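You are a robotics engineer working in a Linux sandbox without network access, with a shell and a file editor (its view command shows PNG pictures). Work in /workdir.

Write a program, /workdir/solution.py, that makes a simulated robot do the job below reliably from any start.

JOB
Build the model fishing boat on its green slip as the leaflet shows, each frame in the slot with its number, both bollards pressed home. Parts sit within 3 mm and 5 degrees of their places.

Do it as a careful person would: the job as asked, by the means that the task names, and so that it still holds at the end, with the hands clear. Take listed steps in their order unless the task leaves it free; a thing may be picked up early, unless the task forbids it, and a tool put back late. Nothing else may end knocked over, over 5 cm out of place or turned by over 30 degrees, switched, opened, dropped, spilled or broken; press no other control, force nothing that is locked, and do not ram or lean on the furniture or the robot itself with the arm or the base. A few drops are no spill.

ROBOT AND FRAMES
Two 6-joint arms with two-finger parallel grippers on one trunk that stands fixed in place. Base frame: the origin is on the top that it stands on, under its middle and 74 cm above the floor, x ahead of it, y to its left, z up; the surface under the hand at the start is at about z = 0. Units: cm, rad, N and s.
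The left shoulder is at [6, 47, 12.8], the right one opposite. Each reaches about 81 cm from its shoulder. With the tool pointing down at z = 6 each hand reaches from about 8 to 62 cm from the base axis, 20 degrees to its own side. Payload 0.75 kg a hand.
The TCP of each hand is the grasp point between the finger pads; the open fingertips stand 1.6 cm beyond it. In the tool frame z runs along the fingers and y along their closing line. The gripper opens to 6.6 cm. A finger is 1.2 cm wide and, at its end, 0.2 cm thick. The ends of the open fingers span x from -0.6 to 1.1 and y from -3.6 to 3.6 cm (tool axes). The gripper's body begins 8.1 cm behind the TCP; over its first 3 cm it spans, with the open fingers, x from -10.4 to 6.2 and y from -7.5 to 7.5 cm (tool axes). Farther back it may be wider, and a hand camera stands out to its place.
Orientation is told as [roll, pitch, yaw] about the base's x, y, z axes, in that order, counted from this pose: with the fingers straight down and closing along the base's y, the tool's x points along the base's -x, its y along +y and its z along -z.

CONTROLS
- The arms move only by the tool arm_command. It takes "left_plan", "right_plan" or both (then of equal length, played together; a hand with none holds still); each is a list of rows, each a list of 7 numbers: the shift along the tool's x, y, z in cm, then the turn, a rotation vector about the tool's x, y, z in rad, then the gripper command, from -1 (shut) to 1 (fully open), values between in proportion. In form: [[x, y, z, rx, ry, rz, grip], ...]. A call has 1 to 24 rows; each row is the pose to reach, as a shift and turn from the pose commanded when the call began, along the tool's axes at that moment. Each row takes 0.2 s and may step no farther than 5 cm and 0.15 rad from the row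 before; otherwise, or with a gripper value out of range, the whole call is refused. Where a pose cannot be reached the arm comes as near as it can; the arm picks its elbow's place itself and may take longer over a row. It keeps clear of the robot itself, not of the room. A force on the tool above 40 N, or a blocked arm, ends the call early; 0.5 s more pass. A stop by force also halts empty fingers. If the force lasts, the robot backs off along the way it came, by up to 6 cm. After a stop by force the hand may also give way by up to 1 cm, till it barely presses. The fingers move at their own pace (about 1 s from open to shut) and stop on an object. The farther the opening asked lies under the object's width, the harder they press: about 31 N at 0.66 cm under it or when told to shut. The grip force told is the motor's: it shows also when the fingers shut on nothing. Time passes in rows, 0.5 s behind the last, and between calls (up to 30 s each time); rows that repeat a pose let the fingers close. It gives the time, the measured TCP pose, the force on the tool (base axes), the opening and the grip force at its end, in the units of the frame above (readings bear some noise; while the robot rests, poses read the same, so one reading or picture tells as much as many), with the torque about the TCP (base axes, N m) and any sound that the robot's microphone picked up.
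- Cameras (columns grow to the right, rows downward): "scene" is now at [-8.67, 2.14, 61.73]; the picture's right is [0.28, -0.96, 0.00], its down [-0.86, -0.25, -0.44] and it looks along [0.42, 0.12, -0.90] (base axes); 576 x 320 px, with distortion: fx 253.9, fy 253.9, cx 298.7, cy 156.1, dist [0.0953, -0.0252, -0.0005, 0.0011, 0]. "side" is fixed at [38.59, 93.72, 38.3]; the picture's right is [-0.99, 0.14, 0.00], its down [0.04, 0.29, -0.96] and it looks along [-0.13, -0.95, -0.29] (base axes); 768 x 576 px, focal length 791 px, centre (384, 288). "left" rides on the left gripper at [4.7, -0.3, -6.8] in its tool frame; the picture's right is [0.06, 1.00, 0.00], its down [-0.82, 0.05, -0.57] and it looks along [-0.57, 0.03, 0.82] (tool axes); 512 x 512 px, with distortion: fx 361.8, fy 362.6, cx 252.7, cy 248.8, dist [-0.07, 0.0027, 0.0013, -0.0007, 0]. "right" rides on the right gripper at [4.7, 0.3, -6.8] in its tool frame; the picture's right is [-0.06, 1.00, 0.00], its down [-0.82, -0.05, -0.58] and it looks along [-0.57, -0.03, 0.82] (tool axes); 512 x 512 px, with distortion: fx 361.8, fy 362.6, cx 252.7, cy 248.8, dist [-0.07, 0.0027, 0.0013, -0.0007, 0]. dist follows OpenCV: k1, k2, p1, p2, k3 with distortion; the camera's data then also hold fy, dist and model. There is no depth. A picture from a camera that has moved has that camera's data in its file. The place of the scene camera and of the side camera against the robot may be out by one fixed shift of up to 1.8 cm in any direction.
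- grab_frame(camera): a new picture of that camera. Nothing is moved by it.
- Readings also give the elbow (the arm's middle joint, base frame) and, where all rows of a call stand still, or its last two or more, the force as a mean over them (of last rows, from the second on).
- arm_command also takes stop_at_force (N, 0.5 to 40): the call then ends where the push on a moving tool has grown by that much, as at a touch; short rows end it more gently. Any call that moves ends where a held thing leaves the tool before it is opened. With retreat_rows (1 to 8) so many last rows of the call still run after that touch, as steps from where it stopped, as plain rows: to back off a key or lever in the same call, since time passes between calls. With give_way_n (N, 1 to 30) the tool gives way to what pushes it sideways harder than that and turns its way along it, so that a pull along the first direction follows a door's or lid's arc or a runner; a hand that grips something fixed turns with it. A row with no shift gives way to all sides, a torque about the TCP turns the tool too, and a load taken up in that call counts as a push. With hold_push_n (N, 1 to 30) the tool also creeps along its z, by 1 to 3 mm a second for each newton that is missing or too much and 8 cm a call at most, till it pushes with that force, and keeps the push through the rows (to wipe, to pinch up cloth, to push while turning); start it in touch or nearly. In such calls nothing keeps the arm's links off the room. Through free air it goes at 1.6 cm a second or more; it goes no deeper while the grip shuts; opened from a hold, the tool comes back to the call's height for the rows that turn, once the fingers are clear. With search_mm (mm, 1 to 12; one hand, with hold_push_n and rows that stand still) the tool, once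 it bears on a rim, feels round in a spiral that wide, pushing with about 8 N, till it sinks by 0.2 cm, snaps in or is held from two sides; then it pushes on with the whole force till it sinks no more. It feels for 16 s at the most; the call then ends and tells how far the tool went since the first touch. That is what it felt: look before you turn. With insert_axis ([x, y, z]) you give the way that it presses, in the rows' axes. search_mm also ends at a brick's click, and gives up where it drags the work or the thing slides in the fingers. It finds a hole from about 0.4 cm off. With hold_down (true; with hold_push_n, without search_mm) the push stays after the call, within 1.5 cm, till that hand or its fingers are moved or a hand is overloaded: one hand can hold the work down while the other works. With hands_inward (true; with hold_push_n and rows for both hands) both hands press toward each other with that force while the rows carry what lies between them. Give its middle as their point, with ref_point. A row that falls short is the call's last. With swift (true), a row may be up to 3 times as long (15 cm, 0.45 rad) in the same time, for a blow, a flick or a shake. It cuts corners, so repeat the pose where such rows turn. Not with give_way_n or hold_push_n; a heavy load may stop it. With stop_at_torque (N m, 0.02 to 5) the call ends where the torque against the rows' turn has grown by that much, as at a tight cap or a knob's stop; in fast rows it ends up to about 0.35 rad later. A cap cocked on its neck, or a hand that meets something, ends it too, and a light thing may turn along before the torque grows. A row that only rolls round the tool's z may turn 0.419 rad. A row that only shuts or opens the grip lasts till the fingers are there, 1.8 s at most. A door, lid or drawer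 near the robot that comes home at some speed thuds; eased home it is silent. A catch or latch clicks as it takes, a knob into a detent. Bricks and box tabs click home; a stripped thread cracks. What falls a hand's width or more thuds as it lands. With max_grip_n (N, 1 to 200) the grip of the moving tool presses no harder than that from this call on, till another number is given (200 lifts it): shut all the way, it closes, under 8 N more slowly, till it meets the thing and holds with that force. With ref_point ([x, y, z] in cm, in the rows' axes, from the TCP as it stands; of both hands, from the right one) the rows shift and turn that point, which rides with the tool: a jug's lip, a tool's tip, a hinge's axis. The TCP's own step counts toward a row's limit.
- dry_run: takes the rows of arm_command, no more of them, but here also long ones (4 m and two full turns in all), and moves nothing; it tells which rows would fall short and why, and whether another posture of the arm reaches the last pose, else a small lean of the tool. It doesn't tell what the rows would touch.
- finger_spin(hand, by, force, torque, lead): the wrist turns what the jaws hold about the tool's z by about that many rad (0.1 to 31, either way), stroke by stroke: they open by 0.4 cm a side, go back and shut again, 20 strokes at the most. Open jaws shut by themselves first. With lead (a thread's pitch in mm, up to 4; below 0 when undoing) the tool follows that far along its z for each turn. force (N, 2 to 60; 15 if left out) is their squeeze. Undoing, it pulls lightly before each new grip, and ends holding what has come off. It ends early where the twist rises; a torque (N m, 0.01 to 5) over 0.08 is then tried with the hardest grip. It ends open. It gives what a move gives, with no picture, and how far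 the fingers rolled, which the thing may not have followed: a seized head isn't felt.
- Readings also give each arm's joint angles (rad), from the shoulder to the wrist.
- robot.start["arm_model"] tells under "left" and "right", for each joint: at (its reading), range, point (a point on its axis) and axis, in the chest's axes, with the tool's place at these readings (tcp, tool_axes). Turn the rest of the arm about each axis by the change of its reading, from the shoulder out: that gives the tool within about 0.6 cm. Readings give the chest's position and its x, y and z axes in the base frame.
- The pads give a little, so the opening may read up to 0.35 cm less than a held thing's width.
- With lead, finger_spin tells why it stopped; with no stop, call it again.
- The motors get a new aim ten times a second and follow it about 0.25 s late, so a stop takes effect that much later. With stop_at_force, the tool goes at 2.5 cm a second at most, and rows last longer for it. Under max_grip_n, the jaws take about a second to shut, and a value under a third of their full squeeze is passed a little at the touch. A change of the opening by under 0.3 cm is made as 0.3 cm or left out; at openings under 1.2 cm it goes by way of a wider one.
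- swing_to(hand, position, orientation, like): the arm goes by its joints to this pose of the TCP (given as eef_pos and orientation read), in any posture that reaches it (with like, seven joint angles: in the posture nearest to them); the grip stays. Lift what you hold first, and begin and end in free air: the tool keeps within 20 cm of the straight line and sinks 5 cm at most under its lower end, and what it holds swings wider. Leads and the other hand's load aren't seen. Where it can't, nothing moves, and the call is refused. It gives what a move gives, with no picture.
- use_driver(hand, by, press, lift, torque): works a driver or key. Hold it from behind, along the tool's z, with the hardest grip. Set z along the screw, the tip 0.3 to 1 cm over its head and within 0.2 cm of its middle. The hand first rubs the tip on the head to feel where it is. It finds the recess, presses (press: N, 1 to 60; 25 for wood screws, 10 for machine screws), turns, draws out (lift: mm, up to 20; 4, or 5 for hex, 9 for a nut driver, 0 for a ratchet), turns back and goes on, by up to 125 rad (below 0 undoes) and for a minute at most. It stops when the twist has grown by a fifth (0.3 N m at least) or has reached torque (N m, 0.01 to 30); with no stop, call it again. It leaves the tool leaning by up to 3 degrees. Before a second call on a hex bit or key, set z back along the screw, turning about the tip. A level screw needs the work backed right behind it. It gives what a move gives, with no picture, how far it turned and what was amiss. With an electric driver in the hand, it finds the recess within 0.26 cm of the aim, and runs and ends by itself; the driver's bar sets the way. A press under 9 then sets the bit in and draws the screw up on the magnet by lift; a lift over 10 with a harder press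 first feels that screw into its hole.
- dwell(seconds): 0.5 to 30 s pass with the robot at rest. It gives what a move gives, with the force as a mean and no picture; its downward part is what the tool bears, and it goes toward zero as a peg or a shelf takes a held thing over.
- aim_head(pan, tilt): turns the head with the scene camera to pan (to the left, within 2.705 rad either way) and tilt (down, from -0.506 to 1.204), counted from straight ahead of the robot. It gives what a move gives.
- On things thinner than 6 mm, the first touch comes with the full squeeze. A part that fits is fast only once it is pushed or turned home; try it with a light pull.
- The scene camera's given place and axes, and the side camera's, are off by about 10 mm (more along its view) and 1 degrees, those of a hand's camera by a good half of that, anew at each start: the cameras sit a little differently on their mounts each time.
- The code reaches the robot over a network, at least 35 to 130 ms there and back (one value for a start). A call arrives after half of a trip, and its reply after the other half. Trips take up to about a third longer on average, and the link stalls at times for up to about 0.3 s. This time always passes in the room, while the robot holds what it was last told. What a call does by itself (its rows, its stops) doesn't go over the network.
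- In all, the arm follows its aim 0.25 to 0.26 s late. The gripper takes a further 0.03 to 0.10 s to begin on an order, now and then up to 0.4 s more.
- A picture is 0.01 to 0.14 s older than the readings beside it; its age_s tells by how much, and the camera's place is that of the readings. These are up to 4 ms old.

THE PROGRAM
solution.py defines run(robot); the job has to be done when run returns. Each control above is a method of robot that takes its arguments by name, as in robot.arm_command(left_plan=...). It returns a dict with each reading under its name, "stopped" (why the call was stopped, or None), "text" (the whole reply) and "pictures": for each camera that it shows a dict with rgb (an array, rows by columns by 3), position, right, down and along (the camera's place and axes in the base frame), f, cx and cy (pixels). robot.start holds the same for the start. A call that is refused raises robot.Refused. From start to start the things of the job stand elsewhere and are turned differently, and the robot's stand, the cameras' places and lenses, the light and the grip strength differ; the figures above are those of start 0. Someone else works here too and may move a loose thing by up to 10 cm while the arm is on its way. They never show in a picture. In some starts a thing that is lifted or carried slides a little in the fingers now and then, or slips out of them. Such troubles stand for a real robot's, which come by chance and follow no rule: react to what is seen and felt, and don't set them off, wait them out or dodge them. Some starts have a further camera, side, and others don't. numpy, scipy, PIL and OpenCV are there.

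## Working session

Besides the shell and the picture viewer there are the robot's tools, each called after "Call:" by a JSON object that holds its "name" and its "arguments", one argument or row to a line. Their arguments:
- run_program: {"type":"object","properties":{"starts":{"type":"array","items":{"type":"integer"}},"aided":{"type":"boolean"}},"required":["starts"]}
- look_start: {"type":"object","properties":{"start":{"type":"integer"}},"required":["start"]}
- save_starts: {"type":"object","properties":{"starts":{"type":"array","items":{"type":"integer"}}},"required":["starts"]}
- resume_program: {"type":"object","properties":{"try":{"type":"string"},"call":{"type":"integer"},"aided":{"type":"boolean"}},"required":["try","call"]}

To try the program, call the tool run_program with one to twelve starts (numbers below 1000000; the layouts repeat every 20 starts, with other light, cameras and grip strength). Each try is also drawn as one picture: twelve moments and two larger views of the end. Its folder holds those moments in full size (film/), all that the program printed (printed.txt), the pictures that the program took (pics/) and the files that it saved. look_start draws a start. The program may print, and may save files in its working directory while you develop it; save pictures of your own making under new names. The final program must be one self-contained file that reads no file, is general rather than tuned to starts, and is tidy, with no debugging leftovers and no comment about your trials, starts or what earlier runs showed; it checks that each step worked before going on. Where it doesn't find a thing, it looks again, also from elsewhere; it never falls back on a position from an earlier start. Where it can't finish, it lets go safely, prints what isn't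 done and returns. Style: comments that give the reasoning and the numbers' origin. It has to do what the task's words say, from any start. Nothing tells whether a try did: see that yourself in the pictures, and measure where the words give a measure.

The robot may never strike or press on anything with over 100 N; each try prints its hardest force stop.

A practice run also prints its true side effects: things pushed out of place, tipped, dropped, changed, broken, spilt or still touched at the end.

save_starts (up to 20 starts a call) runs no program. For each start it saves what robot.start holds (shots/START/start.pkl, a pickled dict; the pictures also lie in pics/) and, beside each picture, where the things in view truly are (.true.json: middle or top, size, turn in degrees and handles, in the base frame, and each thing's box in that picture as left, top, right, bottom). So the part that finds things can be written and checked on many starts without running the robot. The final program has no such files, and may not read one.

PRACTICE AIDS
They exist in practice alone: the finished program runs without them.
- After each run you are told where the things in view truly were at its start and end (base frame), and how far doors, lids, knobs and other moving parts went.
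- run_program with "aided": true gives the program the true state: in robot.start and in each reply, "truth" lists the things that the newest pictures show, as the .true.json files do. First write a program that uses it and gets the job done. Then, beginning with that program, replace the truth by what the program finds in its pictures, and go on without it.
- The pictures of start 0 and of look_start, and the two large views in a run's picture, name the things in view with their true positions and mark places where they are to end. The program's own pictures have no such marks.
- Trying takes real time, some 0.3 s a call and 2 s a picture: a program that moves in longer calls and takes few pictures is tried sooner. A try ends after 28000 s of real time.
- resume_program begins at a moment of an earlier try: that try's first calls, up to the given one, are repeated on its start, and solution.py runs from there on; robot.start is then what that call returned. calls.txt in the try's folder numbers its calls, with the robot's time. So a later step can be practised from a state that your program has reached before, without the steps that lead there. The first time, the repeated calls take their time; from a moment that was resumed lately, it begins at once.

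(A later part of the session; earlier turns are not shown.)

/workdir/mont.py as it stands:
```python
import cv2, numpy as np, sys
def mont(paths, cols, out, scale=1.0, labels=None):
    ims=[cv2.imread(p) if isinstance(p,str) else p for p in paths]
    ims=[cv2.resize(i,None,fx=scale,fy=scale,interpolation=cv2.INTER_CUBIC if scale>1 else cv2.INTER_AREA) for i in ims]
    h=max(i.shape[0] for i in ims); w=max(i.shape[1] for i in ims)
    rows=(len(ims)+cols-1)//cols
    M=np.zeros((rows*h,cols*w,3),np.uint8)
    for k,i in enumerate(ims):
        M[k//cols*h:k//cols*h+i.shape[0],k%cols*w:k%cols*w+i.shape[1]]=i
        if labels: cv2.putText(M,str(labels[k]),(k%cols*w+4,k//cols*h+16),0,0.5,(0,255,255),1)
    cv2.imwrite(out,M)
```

```bash
cd /workdir && cat src/sight.py src/dev.py batch.py
```

```text
import cv2
from mesh import *


class Picture:
    def __init__(self, data):
        self.rgb = data['rgb']
        self.soft = cv2.GaussianBlur(self.rgb.astype(np.float32), (0, 0), 0.7)
        self.f = np.array([data['f'], data.get('fy', data['f'])])
        self.c = np.array([data['cx'], data['cy']])
        self.dist = np.array(data.get('dist', np.zeros(5)), float)
        self.size = np.array(self.rgb.shape[1::-1])
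        self.told = pose(data['position'], Rot.from_matrix(
            np.column_stack([data['right'], data['down'], data['along']])).as_matrix())
        self.span = np.abs(self.rays(np.array([[0, 0], self.size]))[:, :2]).max(0)

    def project(self, Q):
        x, y = (Q[:, :2] / Q[:, 2:].clip(1e-3)).T
        k1, k2, p1, p2, k3 = self.dist
        r2 = (x * x + y * y).clip(max=3)
        s = 1 + r2 * (k1 + r2 * (k2 + r2 * k3))
        return np.column_stack([x * s + 2 * p1 * x * y + p2 * (r2 + 2 * x * x),
                                y * s + 2 * p2 * x * y + p1 * (r2 + 2 * y * y)]) * self.f + self.c

    def rays(self, uv):
        flat = (np.asarray(uv, float).reshape(-1, 1, 2) - self.c) / self.f
        return np.insert(cv2.undistortPoints(flat, np.eye(3), self.dist)[:, 0], 2, 1, axis=1)


class View:
    """The meshes as one camera sees them."""

    def __init__(self, picture, camera, bodies):
        self.picture, self.camera = picture, camera
        to_camera = inv(camera)
        self.names, tris, paints, ups, owners, edges, ends, owner = [], [], [], [], [], [], [], []
        self.walls = np.array([[1, 0, picture.span[0]], [-1, 0, picture.span[0]],
                               [0, 1, picture.span[1]], [0, -1, picture.span[1]]])
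        self.walls /= np.linalg.norm(self.walls, axis=1, keepdims=True)
        for name, mesh, T in bodies:
            C = to_camera @ T
            if (self.walls @ apply(C, mesh.centre)).min() < -mesh.radius:
                continue
            V = apply(C, mesh.V)
            front = ((mesh.N @ C[:3, :3].T) * V[mesh.F[:, 0]]).sum(1) < 0
            a, b = front[mesh.E[:, 2]], front[mesh.E[:, 3]]
            E = mesh.E[(a != b) | (a & b & mesh.sharp), :2]
            tris.append(V[mesh.F[front]])
            paints.append(mesh.paint[front])
            ups.append(mesh.N[front] @ T[2, :3])
            owners.append(np.full(front.sum(), len(self.names)))
            edges.append(V[E])
            ends.append(E)
            owner.append(np.full(len(E), len(self.names)))
            self.names.append(name)
        tris = np.concatenate(tris)
        keep = (tris @ self.walls.T).max(1).min(1) > 0
        self.tris, self.paint, self.up, self.tri_owner = tris[keep], *(np.concatenate(x)[keep] for x in (paints, ups, owners))
        self.edges, self.ends, self.edge_owner = map(np.concatenate, (edges, ends, owner))
        a, b, c = self.tris.transpose(1, 0, 2)
        self.sides = np.stack([np.cross(b, a), np.cross(c, b), np.cross(a, c)], 1)
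        self.volume = (self.sides[:, 0] * c).sum(1)
        flat = self.tris[..., :2] / self.tris[..., 2:].clip(1e-3)
        self.lo, self.hi = flat.min(1).astype(np.float32), flat.max(1).astype(np.float32)

    def cast(self, rays, shifts=(0,), margin=0.0):
        """Depth and face of the first hit of each ray, for each of a few small shifts of the rays."""
        x, y = rays[:, :1].astype(np.float32), rays[:, 1:2].astype(np.float32)
        lo, hi = self.lo - np.float32(margin), self.hi + np.float32(margin)
        i, f = np.nonzero((x > lo[:, 0]) & (x < hi[:, 0]) & (y > lo[:, 1]) & (y < hi[:, 1]))
        out = []
        for shift in shifts:
            w = np.einsum('nij,nj->ni', self.sides[f], (rays + shift)[i])
            hit = w.min(1) >= 0
            z = self.volume[f[hit]] / w[hit].sum(1).clip(1e-12)
            order = np.argsort(-z)
            depth, face = np.full(len(rays), 1e3), np.full(len(rays), -1)
            depth[i[hit][order]], face[i[hit][order]] = z[order], f[hit][order]
            out.append((depth, face))
        return out

    def shade(self, face):
        return LOG_COLOUR[self.paint[face]] + np.log(0.5 + 0.5 * self.up[face].clip(-0.4, 1))[:, None]

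    def sample(self, spacing=5.0):
        """Points on the visible edges, with what the model expects on either side."""
        pic = self.picture
        A, B = self.edges[:, 0], self.edges[:, 1]
        da, db = A @ self.walls.T - 0.02, B @ self.walls.T - 0.02
        cut = da / np.where(da == db, 1, da - db)
        t0, t1 = np.where(da < 0, cut, 0).max(1), np.where(db < 0, cut, 1).min(1)
        e = np.flatnonzero((t1 > t0) & ~((da < 0) & (db < 0)).any(1))
        A, B, t0, t1 = A[e], B[e], t0[e], t1[e]
        P0, P1 = A + (B - A) * t0[:, None], A + (B - A) * t1[:, None]
        length = np.linalg.norm(P0[:, :2] / P0[:, 2:] - P1[:, :2] / P1[:, 2:], axis=1) * pic.f[0]
        count = np.diff(np.round(np.r_[0, np.cumsum(length / spacing)])).astype(int)
        k = np.repeat(np.arange(len(e)), count)
        s = (np.arange(len(k)) - (np.cumsum(count) - count)[k] + 0.5) / count[k]
        s = s * P0[k, 2] / (s * P0[k, 2] + (1 - s) * P1[k, 2])
        t = t0[k] + (t1 - t0)[k] * s
        along = (B - A)[k]
        Q = A[k] + along * t[:, None]
        uv = pic.project(Q)
        ok = (uv > 4).all(1) & (uv < pic.size - 5).all(1) & (Q[:, 2] > 1.5)
        k, t, along, Q, uv = k[ok], t[ok], along[ok], Q[ok], uv[ok]
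        motion = np.stack([pic.project(Q + 1e-3 * axis) - uv for axis in np.eye(3)], 2) * 1e3
        normal = np.einsum('nij,nj->ni', motion, along)[:, ::-1] * (1, -1)
        normal /= np.linalg.norm(normal, axis=1, keepdims=True).clip(1e-9)
        step = np.insert(normal * 2.0 / pic.f, 2, 0, axis=1)
        (depth, _), (z0, f0), (z1, f1) = self.cast(Q / Q[:, 2:], (0, -step, step), 2.5 / pic.f[0])
        owner = self.edge_owner[e[k]]
        hidden = (depth < Q[:, 2] - 0.04)
        for z, f in ((z0, f0), (z1, f1)):
            hidden |= (z < Q[:, 2] - 0.6) & (self.tri_owner[f] != owner)
        unknown = (f0 < 0) | (f1 < 0) | (self.paint[f0] == PAINT['unknown']) | (self.paint[f1] == PAINT['unknown'])
        expect = np.where(unknown[:, None], 0, self.shade(f1) - self.shade(f0))
        blank = ~unknown & (np.abs(expect).max(1) < 0.03) & (np.abs(z1 - z0) < 0.4) & (np.abs(self.up[f0]) > 0.9)
        ok = ~hidden & ~blank
        pull = np.einsum('nij,ni->nj', motion, normal) @ self.camera[:3, :3].T
        P = apply(self.camera, Q)
        return dict(uv=uv[ok], normal=normal[ok], expect=expect[ok], owner=owner[ok], P=P[ok], unknown=unknown[ok],
                    twist=np.hstack([pull, np.cross(P, pull)])[ok], ends=self.ends[e[k]][ok], t=t[ok])


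def edge_profiles(picture, S, reach):
    """How much the picture looks like each sample's edge at each offset along its normal."""
    d = np.arange(-reach - 2, reach + 3, dtype=np.float32)
    n = S['normal'].astype(np.float32)
    line = S['uv'].astype(np.float32)[:, None] + n[:, None] * d[:, None]
    side = (n[:, ::-1] * np.float32((1.5, -1.5)))[:, None]
    I = sum(cv2.remap(picture.soft, line + k * side, None, cv2.INTER_LINEAR, borderMode=cv2.BORDER_REPLICATE)
            for k in (-1, 0, 1)) / 3
    level = (I[:, 4:] + I[:, :-4]) / 2 + 12
    G = (I[:, 3:-1] - I[:, 1:-3]) / level
    light = G.mean(2)
    tint = G - light[..., None]
    want_light = S['expect'].mean(1)
    want_tint = S['expect'] - want_light[:, None]
    tinted = np.linalg.norm(want_tint, axis=1)
    by_tint = np.einsum('ndc,nc->nd', tint, 2.0 * want_tint / tinted.clip(0.2)[:, None])
    by_tint[S['unknown']] = np.linalg.norm(tint[S['unknown']], axis=2)
    trust = ((np.abs(want_light) - 0.1) / 0.4).clip(0, 1)[:, None]
    by_light = np.maximum(light * np.sign(want_light)[:, None] * (0.7 + 0.3 * trust), np.abs(light) * 0.7 * (1 - trust))
    strength = (by_tint + by_light * (1 - 0.6 * (tinted / 0.4).clip(0, 1))[:, None]).clip(0)
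    raw = strength * level.mean(2)
    mid, before, after = raw[:, 1:-1], raw[:, :-2], raw[:, 2:]
    peak = (mid > before) & (mid >= after)
    where = d[3:-3] + 0.5 * (before - after) / np.minimum(before + after - 2 * mid, -1e-6) * peak
    s = strength[:, 1:-1]
    return where, np.where(peak, s * s / (s * s + 0.08 ** 2), 0)


def match(where, score, offset, width):
    """The likeliest edge near each predicted offset, and its weight."""
    fit = score * np.exp(-0.5 * ((where - offset[:, None]) / np.reshape(width, (-1, 1))) ** 2)
    k = fit.argmax(1)
    rows = np.arange(len(k))
    best = fit[rows, k]
    return where[rows, k], best * best / (fit.sum(1) + 1e-6)
import sys, pickle, time
sys.path.insert(0,'/workdir/src')
from kin import *
np.set_printoptions(precision=3,suppress=True,linewidth=160)
class DArm:
    def __init__(s,robot,hand,log):
        s.r=robot; s.h=hand; s.last=robot.start; s.T=read_pose(robot.start,hand); s.g=1.0; s.log=log
        p=robot.start['pictures'].get(hand) if robot.start.get('pictures') else None
        if p is None: p=robot.grab_frame(camera=hand)['pictures'][hand]
        s.X=inv(s.T)@pose(p['position'],np.column_stack([p['right'],p['down'],p['along']]))
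    def meas(s): return read_pose(s.last,s.h)
    def rows(s,Ts,**kw):
        for i in range(0,len(Ts),24):
            ch=Ts[i:i+24]; I=inv(s.T)
            rows=[[float(x) for x in list((I@T)[:3,3])+list(rotvec(I@T))+[s.g]] for T in ch]
            s.last=s.r.arm_command(**{s.h+'_plan':rows},**kw); s.T=ch[-1]
            if s.last['stopped']:
                print('STOPPED',s.last['stopped']); s.T=s.meas(); return False
        if np.linalg.norm(s.T[:3,3]-s.meas()[:3,3])>2.5: print('SHORT',s.last['text']); s.T=s.meas(); return False
        return True
    def line(s,T,step=2.5,rstep=0.12,hold=0,**kw):
        D=inv(s.T)@T; w=rotvec(D); n=max(1,int(np.ceil(max(np.linalg.norm(D[:3,3])/step,np.linalg.norm(w)/rstep))))
        return s.rows([s.T@pose(D[:3,3]*k/n,rot(w*k/n)) for k in range(1,n+1)]+[T]*hold,**kw)
    def jpath(s,T0,T1):
        a=ik(s.h,T0,60.59); b=ik(s.h,T1); n=1
        while True:
            Ts=[fk(s.h,a+(b-a)*k/n) for k in range(n+1)]
            if all(np.linalg.norm(u[:3,3]-v[:3,3])<4 and np.linalg.norm(rotvec(inv(u)@v))<0.13 for u,v in zip(Ts,Ts[1:])): return Ts[1:]
            n+=1
    def up(s,T,z):
        q=ik(s.h,T,60.59); U=T.copy(); U[2,3]=max(z,T[2,3])
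        d=unit(np.r_[(SH[s.h]-T[:3,3])[:2],0])
        while ik(s.h,U) is None:
            U[:3,3]+=d*0.5
            if np.linalg.norm(U[:3,3]-T[:3,3])>40: return T
        return U
    def go(s,T,z=17):
        a=s.up(s.T,z); b=s.up(T,z)
        return s.rows(s.jpath(s.T,a)+s.jpath(a,b)+s.jpath(b,T)+[T]*2)
    def snap(s,tag=''):
        r=s.r.grab_frame(camera=s.h); s.log.append(dict(tag=tag,hand=s.h,pic=dict(r['pictures'][s.h]),q=joints(s.last,s.h),T=s.meas(),cmd=s.T.copy(),w=s.last[s.h+'_width'],truth=r.get('truth')))
    def view(s,P,d,az,el,tag='',flip=False):
        """camera at distance d from P looking along azimuth az, el below level (degrees)"""
        az,el=np.radians([az,el]); v=np.array([np.cos(az)*np.cos(el),np.sin(az)*np.cos(el),-np.sin(el)])
        right=np.array([-np.sin(az),np.cos(az),0])*(-1 if flip else 1)
        C=pose(np.array(P)-v*d,np.column_stack([right,np.cross(v,right),v])); T=C@inv(s.X)
        if ik(s.h,T) is None: print('unreachable',s.h,tag,P,d,np.degrees([az,el])); return False
        if s.go(T): s.snap(tag)
        return True
import sys,pickle,cv2,numpy as np,time,json
sys.path.insert(0,'src')
from sight import *
import kit
from mont import mont
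from scipy.sparse import coo_matrix
np.set_printoptions(precision=3,suppress=True,linewidth=160)
def overlay(pic,S,m=None,w=None,sc=2):
    im=cv2.resize(np.ascontiguousarray(pic.rgb[...,::-1]),None,fx=sc,fy=sc,interpolation=cv2.INTER_CUBIC)
    for i,u in enumerate(S['uv']):
        p=(u+.5)*sc-.5; t=S['normal'][i][::-1]*(1,-1)*sc*1.2
        c=(255,255,0) if w is None else ((0,255,0) if w[i]>.3 and abs(m[i])<1 else (0,0,255))
        cv2.line(im,tuple(((p-t)*16).astype(int)),tuple(((p+t)*16).astype(int)),c,1,cv2.LINE_AA,4)
    return np.ascontiguousarray(im[::-1,::-1])
def kind(n): return n[:-1] if n[:-1] in ('stringer','bollard') else n
def start5():
    P=kit.rest_poses(); P['board']=np.eye(4)
    def put(c,yaw,h,R=np.eye(3)): R=R@rot(EZ*np.radians(yaw+90)); return pose(np.array(c)-[23,0,0]-R[:,2]*h/2,R)
    P['wheelhouse']=put([45,-22.7,3],-99,4.2); P['roof']=put([48.4,-39.5,1.5],132,1.2); P['funnel']=put([28.4,-37.5,3.8],0,5.8)
    P['hatch']=put([34.5,-27.7,1.8],140,1.2,rot(EX*0.15))
    P['bollard1']=pose([-4.45,-28.85,1.25],axes([.68,.72,.15],EZ))
    return P
if __name__=='__main__':
    log=pickle.load(open('runs/003_start5/log.pkl','rb')); C=[pose([-23,0,0])@c for c in pickle.load(open('v/C4.pkl','rb'))]
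    M={k:m.done() for k,m in kit.build(kit.D).items()}; P=start5(); ims=[]
    for k in eval(sys.argv[1]):
        pic=Picture(log[k]['pic']); t=time.time(); v=View(pic,C[k],[(n,M[kind(n)],T) for n,T in P.items()]); S=v.sample(); t1=time.time(); wh,sc=edge_profiles(pic,S,6); print(len(v.tris),len(S['uv']),t1-t,time.time()-t1)
        ims.append(overlay(pic,S))
    mont(ims,2,'v/a.png',.9)
```

View /workdir/v/a.png

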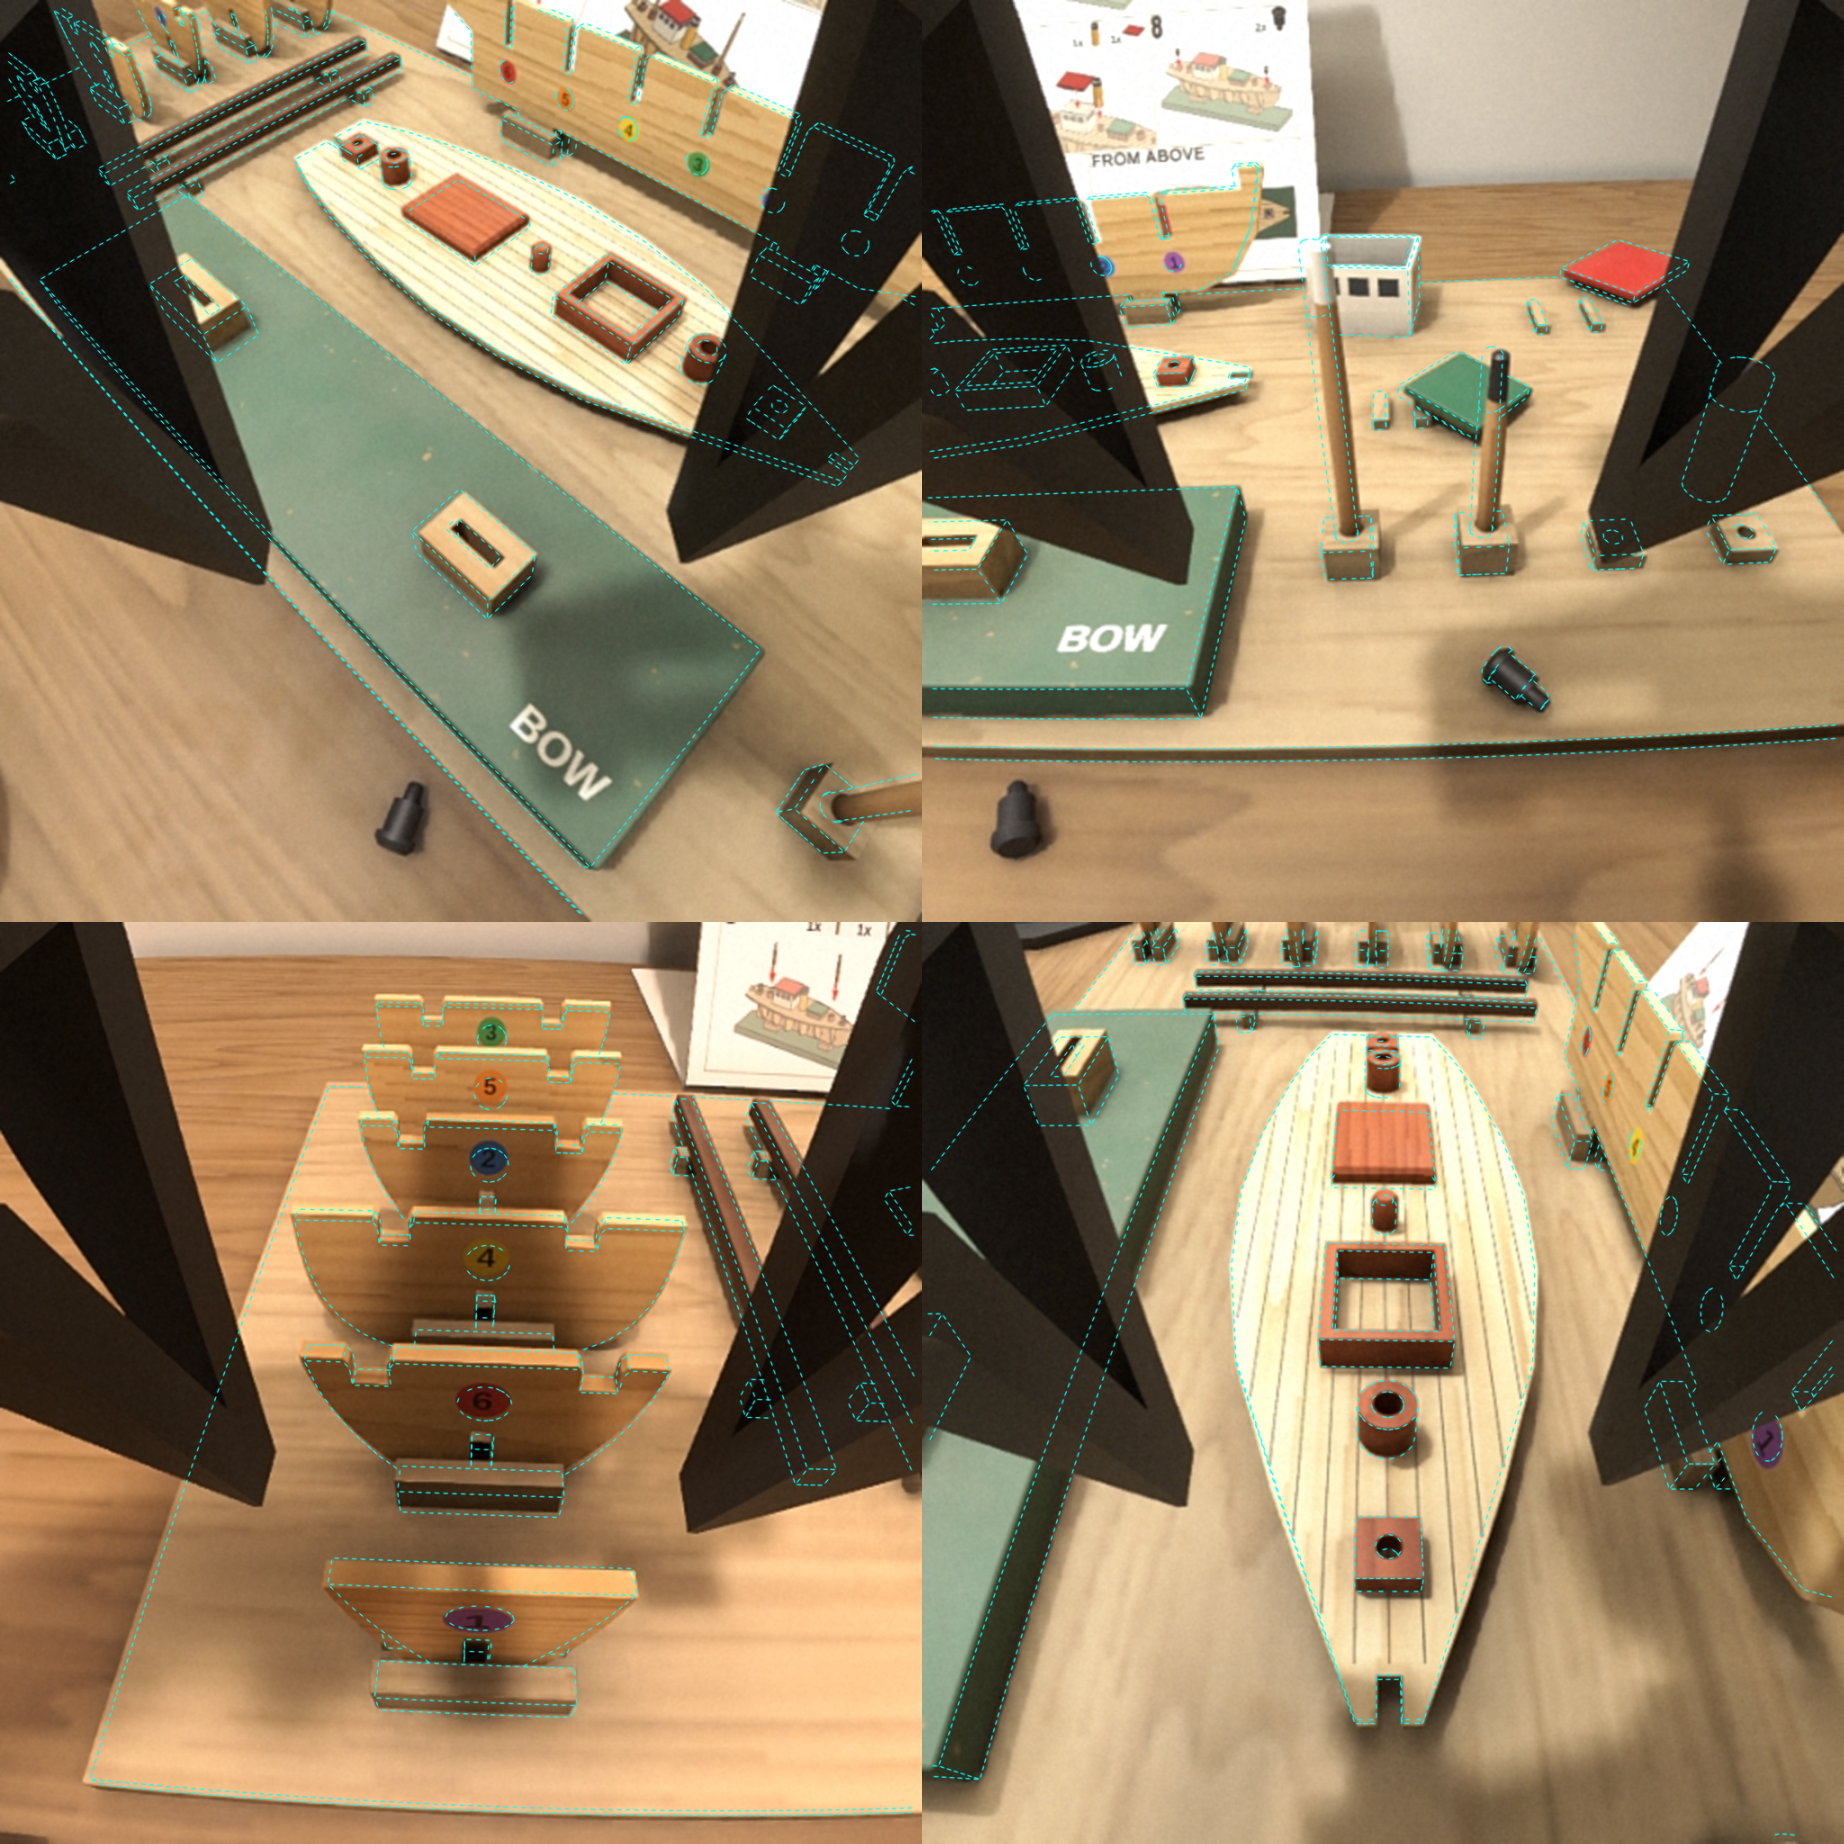

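```bash
cd /workdir && cat mont.py show.py kfit.py hys.py; cat shots/5/pics/*scene*.true.json | head -c 2500; ls start0/pics
```

```text
import cv2, numpy as np, sys
def mont(paths, cols, out, scale=1.0, labels=None):
    ims=[cv2.imread(p) if isinstance(p,str) else p for p in paths]
    ims=[cv2.resize(i,None,fx=scale,fy=scale,interpolation=cv2.INTER_CUBIC if scale>1 else cv2.INTER_AREA) for i in ims]
    h=max(i.shape[0] for i in ims); w=max(i.shape[1] for i in ims)
    rows=(len(ims)+cols-1)//cols
    M=np.zeros((rows*h,cols*w,3),np.uint8)
    for k,i in enumerate(ims):
        M[k//cols*h:k//cols*h+i.shape[0],k%cols*w:k%cols*w+i.shape[1]]=i
        if labels: cv2.putText(M,str(labels[k]),(k%cols*w+4,k//cols*h+16),0,0.5,(0,255,255),1)
    cv2.imwrite(out,M)
import sys,pickle,cv2,numpy as np
from mont import mont
log=pickle.load(open(sys.argv[1],'rb')); idx=eval(sys.argv[2]); cols=int(sys.argv[3]) if len(sys.argv)>3 else 3; sc=float(sys.argv[4]) if len(sys.argv)>4 else 1
idx=[i for i in idx if i<len(log)]
mont([np.ascontiguousarray(log[i]['pic']['rgb'][::-1,::-1,::-1]) for i in idx],cols,'v/a.png',sc,[f"{i} {log[i]['tag']}" for i in idx])
import sys,pickle,cv2,numpy as np,time
sys.path.insert(0,'src')
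from kin import *
from scipy.optimize import least_squares
np.set_printoptions(precision=3,suppress=True,linewidth=160)
log=pickle.load(open('runs/003_start5/log.pkl','rb')); C=pickle.load(open('v/C.pkl','rb')); F,C0,pairs=pickle.load(open('v/match.pkl','rb'))
cnt=np.zeros(len(C))
for p in pairs: cnt[p[0]]+=len(p[2]); cnt[p[1]]+=len(p[2])
good=[k for k in range(len(C)) if cnt[k]>110 and k not in (16,)]
X={l['hand']:inv(l['T'])@c for l,c in zip(log,C0)}
def pred(x,k):
    l=log[k]; h=l['hand']; o=7+(0 if h=='left' else 16); q=ik(h,l['T'],60.6)
    if q is None: q=l['q']
    T,e,w=fk(h,q,True); s=SH[h]; az=rot(EZ*SG[h]*q[0])[:,0]
    t1=((e-s)@az*1.0+(w-s)@az*1.5+(T[:3,3]*.4+w*.6-s)@az*0.8)/100; t2=((w-e)@az*.8+(T[:3,3]*.4+w*.6-e)@az*0.8)/50; t4=(T[:3,3]-w)@az/20
    dq=x[o:o+6].copy(); dq[1]+=x[o+12]*t1; dq[2]+=x[o+13]*t2; dq[4]+=x[o+14]*t4
    return fk(h,q+dq)@X[h]@pose(x[o+6:o+9],rot(x[o+9:o+12]))
def world(x,c): 
    c=c.copy(); c[:3,3]=(c[:3,3]-[35,0,0])*(1+x[6])+[35,0,0]; return pose(x[:3],rot(x[3:6]))@c
def res(x):
    r=[]
    for k in good:
        D=inv(pred(x,k))@world(x,C[k]); r+=list(D[:3,3]/0.1)+list(rotvec(D)/0.005)
    return np.r_[r,x[7:]/np.tile([.03]*6+[.4]*3+[.03]*3+[.05]*4,2)]
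s=least_squares(res,np.zeros(39),loss='soft_l1'); x=s.x
print(x[:7]); print(x[7:23]); print(x[23:])
for k in good:
    D=inv(pred(x,k))@world(x,C[k]); print(k,D[:3,3],np.degrees(rotvec(D)))
C2=[world(x,C[k]) if k in good else pred(x,k) for k in range(len(C))]
pickle.dump(C2,open('v/C2.pkl','wb'))
import sys,pickle,cv2,numpy as np
sys.path.insert(0,'src')
from kin import *
from mont import mont
ims=[]
for f in sys.argv[1:]:
  for h,q0,seq in pickle.load(open(f,'rb')):
    qc=np.array([s[1] for s in seq])-q0; qm=np.array([s[2] for s in seq])-q0; qi=np.array([ik(h,s[3],60.59) for s in seq])-q0
    for j in range(6):
        im=np.full((220,300,3),255,np.uint8); P=lambda a,b:(int(150+a*3000),int(110-b*2300))
        cv2.line(im,P(-.05,-.05),P(.05,.05),(200,200,200))
        for k in range(len(seq)-1):
            cv2.line(im,P(qc[k,j],qm[k,j]),P(qc[k+1,j],qm[k+1,j]),(255,0,0) if k<60 else (0,180,0)); cv2.circle(im,P(qc[k,j],qi[k,j]),1,(0,0,255))
        ims.append(im)
    print(h,'up',(qc-qm)[55:61].mean(0).round(4),(qc-qm)[12:15].mean(0).round(4),'down',(qc-qm)[35:45].mean(0).round(4),'noise',np.std(qm-qi,axis=0).round(4))
mont(ims,6,'v/a.png')
print(np.array([s[2] for s in seq[:30]]))
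{"time_s": 0.0, "things": [{"name": "boat keel", "centre": [46.3, -0.1, 5.4], "size": [34.2, 0.5, 9.0], "yaw": -90.0, "tilt": 0, "foot_top_z": [0.9, 9.9], "box": [254, 124, 367, 144]}, {"name": "red dot frame", "centre": [25.7, 33.5, 3.5], "size": [0.5, 8.2, 5.2], "yaw": 0.0, "tilt": 0, "foot_top_z": [0.9, 6.1], "box": [163, 187, 196, 198]}, {"name": "orange dot frame", "centre": [41.3, 33.5, 3.5], "size": [0.5, 9.8, 5.2], "yaw": 0.0, "tilt": 0, "foot_top_z": [0.9, 6.1], "box": [181, 142, 215, 154]}, {"name": "yellow dot frame", "centre": [30.9, 33.5, 3.5], "size": [0.5, 10.8, 5.2], "yaw": 0.0, "tilt": 0, "foot_top_z": [0.9, 6.1], "box": [166, 171, 209, 183]}, {"name": "green dot frame", "centre": [46.5, 33.5, 3.5], "size": [0.5, 10.2, 5.2], "yaw": 0.0, "tilt": 0, "foot_top_z": [0.9, 6.1], "box": [186, 130, 220, 142]}, {"name": "blue dot frame", "centre": [36.1, 33.5, 3.5], "size": [0.5, 8.6, 5.2], "yaw": 0.0, "tilt": 0, "foot_top_z": [0.9, 6.1], "box": [177, 156, 208, 167]}, {"name": "purple dot frame", "centre": [20.5, 33.5, 3.5], "size": [0.5, 5.4, 5.2], "yaw": 0.0, "tilt": 0, "foot_top_z": [0.9, 6.1], "box": [160, 205, 185, 215]}, {"name": "deck stringer", "centre": [35.5, 20.8, 2.2], "size": [20.4, 0.8, 0.8], "yaw": 0.0, "tilt": 0, "foot_top_z": [1.8, 2.6], "box": [230, 142, 246, 199]}, {"name": "deck stringer", "centre": [35.5, 24.4, 2.2], "size": [20.4, 0.8, 0.8], "yaw": 0.0, "tilt": 0, "foot_top_z": [1.8, 2.6], "box": [217, 142, 235, 198]}, {"name": "boat deck", "centre": [36.7, 0.0, 2.7], "size": [33.6, 11.2, 1.8], "yaw": -90.0, "tilt": 0, "foot_top_z": [1.8, 3.6], "box": [251, 152, 365, 184]}, {"name": "white wheelhouse", "centre": [45.0, -22.7, 3.0], "size": [6.0, 4.8, 4.2], "yaw": -99.0, "tilt": 0, "foot_top_z": [0.9, 5.1], "box": [369, 135, 393, 158]}, {"name":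 "wheelhouse roof", "centre": [48.4, -39.5, 1.5], "size": [6.6, 5.4, 1.2], "yaw": 132.0, "tilt": 0, "foot_top_z": [0.9, 2.1], "box": [418, 132, 446, 153]}, {"name": "hatch cover", "centre": [34.5, -27.7, 1.8], "size": [4.8, 4.4, 1.2], "yaw": 140.0, "tilt": 9, "foot_top_z": [0.7, 2.9], "box": [394, 167, 415, 186]}, {"name": "boat funnel", "centre": [28.4, -37.5, 3.8], "size": [2.0, 2.0, 5.8], "yaw": -1.0, "tilt": 0, "foot_top_z": [0.9, 6.7], "box": [441, 185, 461, 203]}, {"name": "tall mast", "centre": [25.0, -22.5, 7.2], "size": [0.8, 0.8, 12.5], "yaw": -90.0, "tilt": 0, "foot_top_z": [0.9, 13.4], "box": [391, 182, 408, 207]}, {"name": "short mast", "centre": [25.0, -27.5, 5.4], "size": 000_left.json
000_left.png
000_right.json
000_right.png
000_scene.json
000_scene.png
000_side.json
000_side.png
```

```bash
cd /workdir && python3 show.py runs/004_start5/log.pkl "[13,15,17,19,20,26]" 3 1.0 && cp v/a.png v/b.png && python3 show.py runs/004_start5/log.pkl "range(27,41)" 4 0.9
```

```text
(no output)
```

View /workdir/v/b.png

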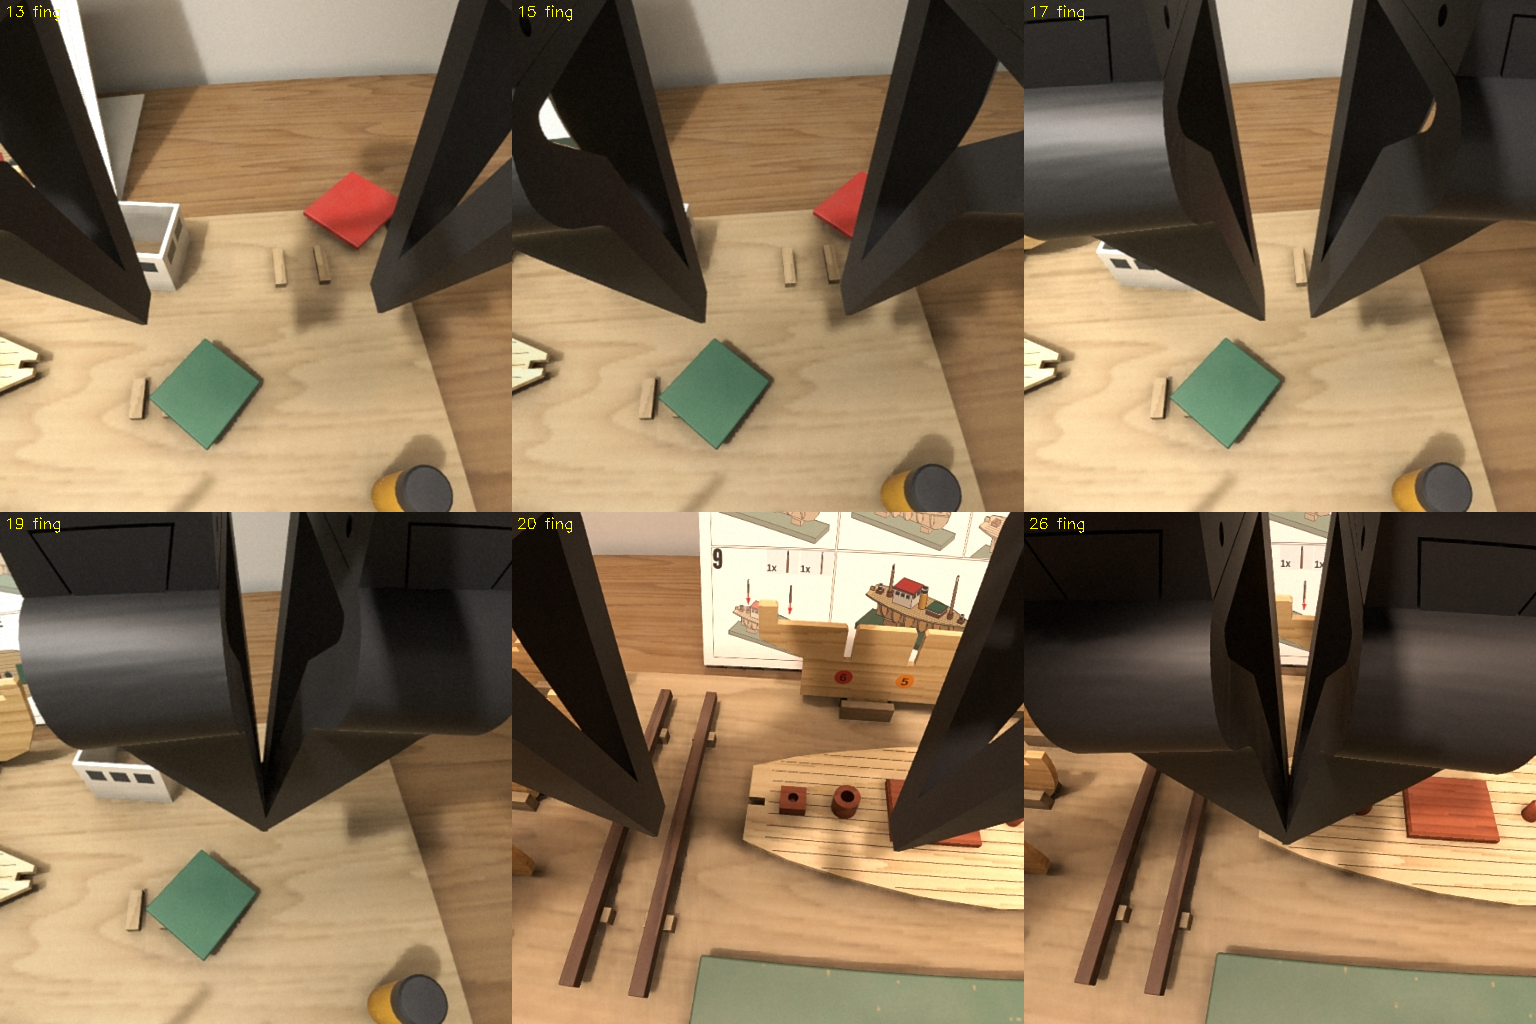

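View /workdir/v/a.png

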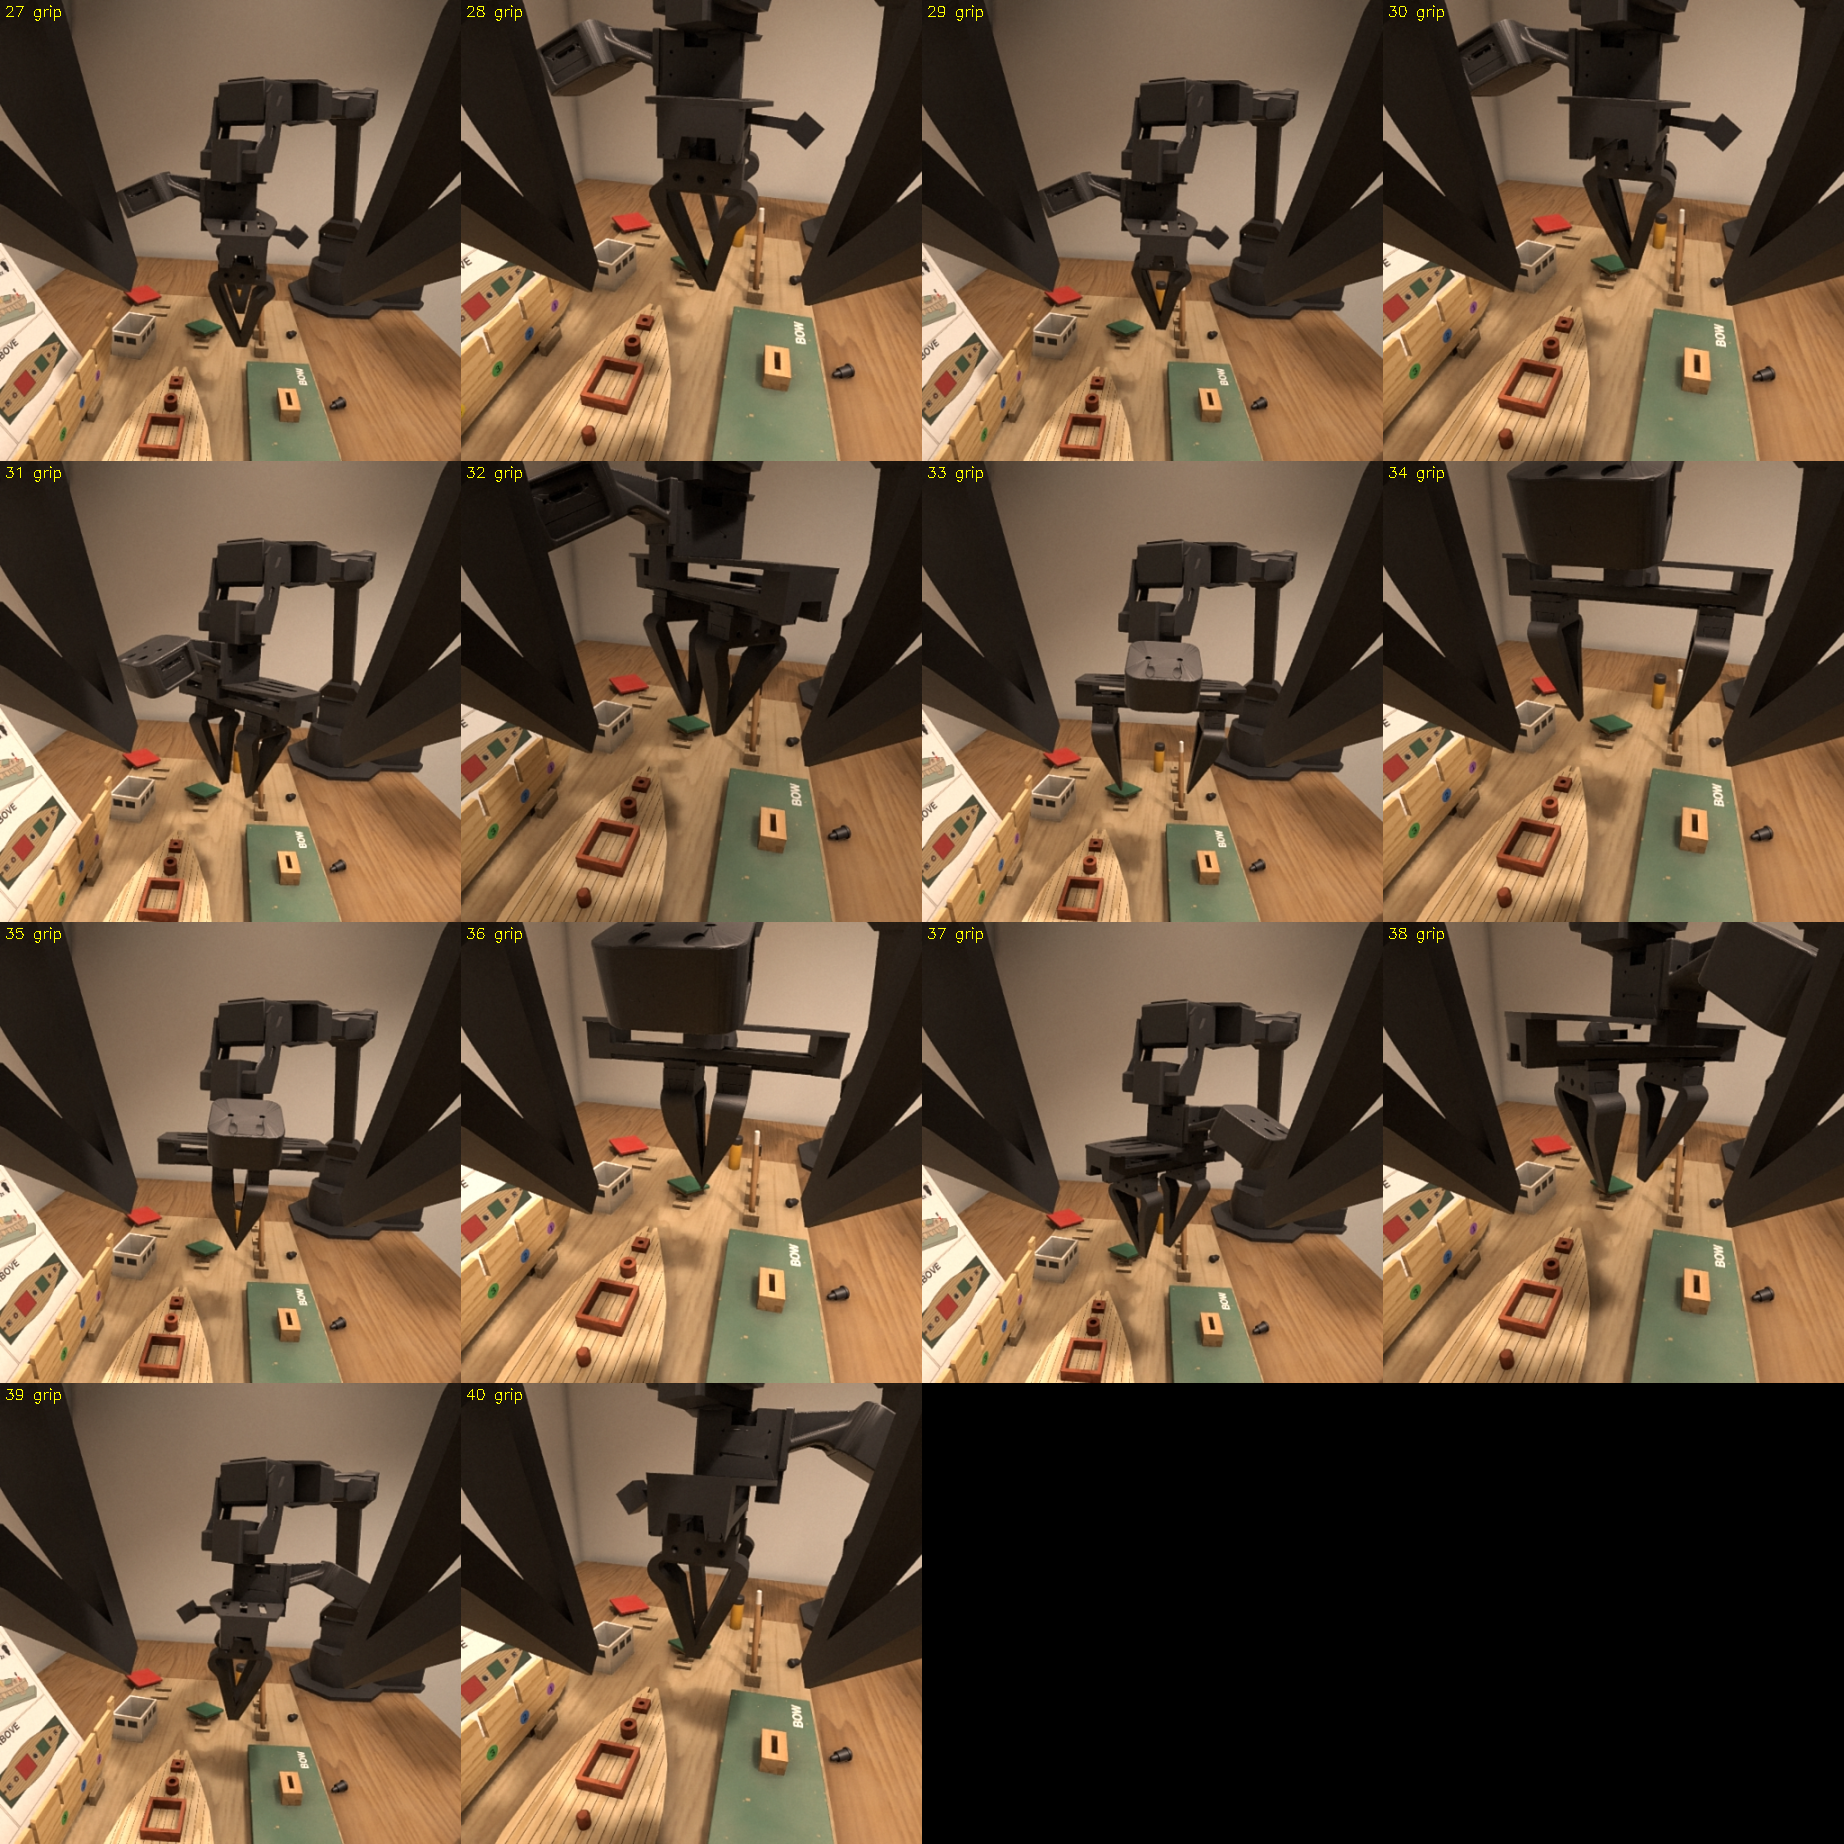

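```bash
cd /workdir && cat > t1.py <<'EOF'
import sys,pickle,cv2,numpy as np
from mont import mont
log=pickle.load(open('runs/004_start5/log.pkl','rb'))
ims=[]
for i,(x0,y0) in ((30,(170,110)),(36,(170,130)),(34,(140,110)),(40,(170,120))):
    im=log[i]['pic']['rgb'][::-1,::-1,::-1].astype(np.float32)/255
    im=(im**0.5*255).astype(np.uint8)[y0:y0+210,x0:x0+210]
    ims.append(np.ascontiguousarray(im)); print(i,log[i].keys(), log[i].get('other'))
mont(ims,2,'v/a.png',4)
EOF
python3 t1.py
```

```text
30 dict_keys(['tag', 'hand', 'pic', 'q', 'T', 'cmd', 'w', 'truth', 'other']) {'T': array([[-9.99987500e-01,  2.99198956e-03, -4.00596332e-03,
         3.01200000e+01],
       [ 2.99997150e-03,  9.99993524e-01, -1.98798974e-03,
        -8.09000000e+00],
       [ 3.99998933e-03, -1.99998267e-03, -9.99990000e-01,
         1.58500000e+01],
       [ 0.00000000e+00,  0.00000000e+00,  0.00000000e+00,
         1.00000000e+00]]), 'q': array([1.016, 0.354, 1.318, 0.002, 1.473, 1.018]), 'w': 0.0}
36 dict_keys(['tag', 'hand', 'pic', 'q', 'T', 'cmd', 'w', 'truth', 'other']) {'T': array([[-3.79631768e-03, -9.99990794e-01, -1.99998425e-03,
         3.01400000e+01],
       [-9.99992794e-01,  3.79631008e-03,  7.59263029e-06,
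        -8.00000000e+00],
       [ 2.16840434e-19,  1.99999867e-03, -9.99998000e-01,
         1.58800000e+01],
       [ 0.00000000e+00,  0.00000000e+00,  0.00000000e+00,
         1.00000000e+00]]), 'q': array([ 1.016,  0.356,  1.314,  0.   ,  1.473, -0.552]), 'w': 0.0}
34 dict_keys(['tag', 'hand', 'pic', 'q', 'T', 'cmd', 'w', 'truth', 'other']) {'T': array([[-5.79629434e-03, -9.99983201e-01,  0.00000000e+00,
         3.01700000e+01],
       [-9.99983201e-01,  5.79629434e-03,  0.00000000e+00,
        -8.00000000e+00],
       [ 0.00000000e+00,  0.00000000e+00, -1.00000000e+00,
         1.59100000e+01],
       [ 0.00000000e+00,  0.00000000e+00,  0.00000000e+00,
         1.00000000e+00]]), 'q': array([ 1.016,  0.356,  1.314,  0.   ,  1.471, -0.552]), 'w': 6.59}
40 dict_keys(['tag', 'hand', 'pic', 'q', 'T', 'cmd', 'w', 'truth', 'other']) {'T': array([[ 9.99918714e-01, -1.25962953e-02,  1.97465147e-03,
         3.01700000e+01],
       [-1.25922956e-02, -9.99918663e-01, -2.02502467e-03,
        -7.96000000e+00],
       [ 1.99999867e-03,  1.99999467e-03, -9.99996000e-01,
         1.60200000e+01],
       [ 0.00000000e+00,  0.00000000e+00,  0.00000000e+00,
         1.00000000e+00]]), 'q': array([ 1.018,  0.356,  1.309, -0.003,  1.477, -2.112]), 'w': 3.29}
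```

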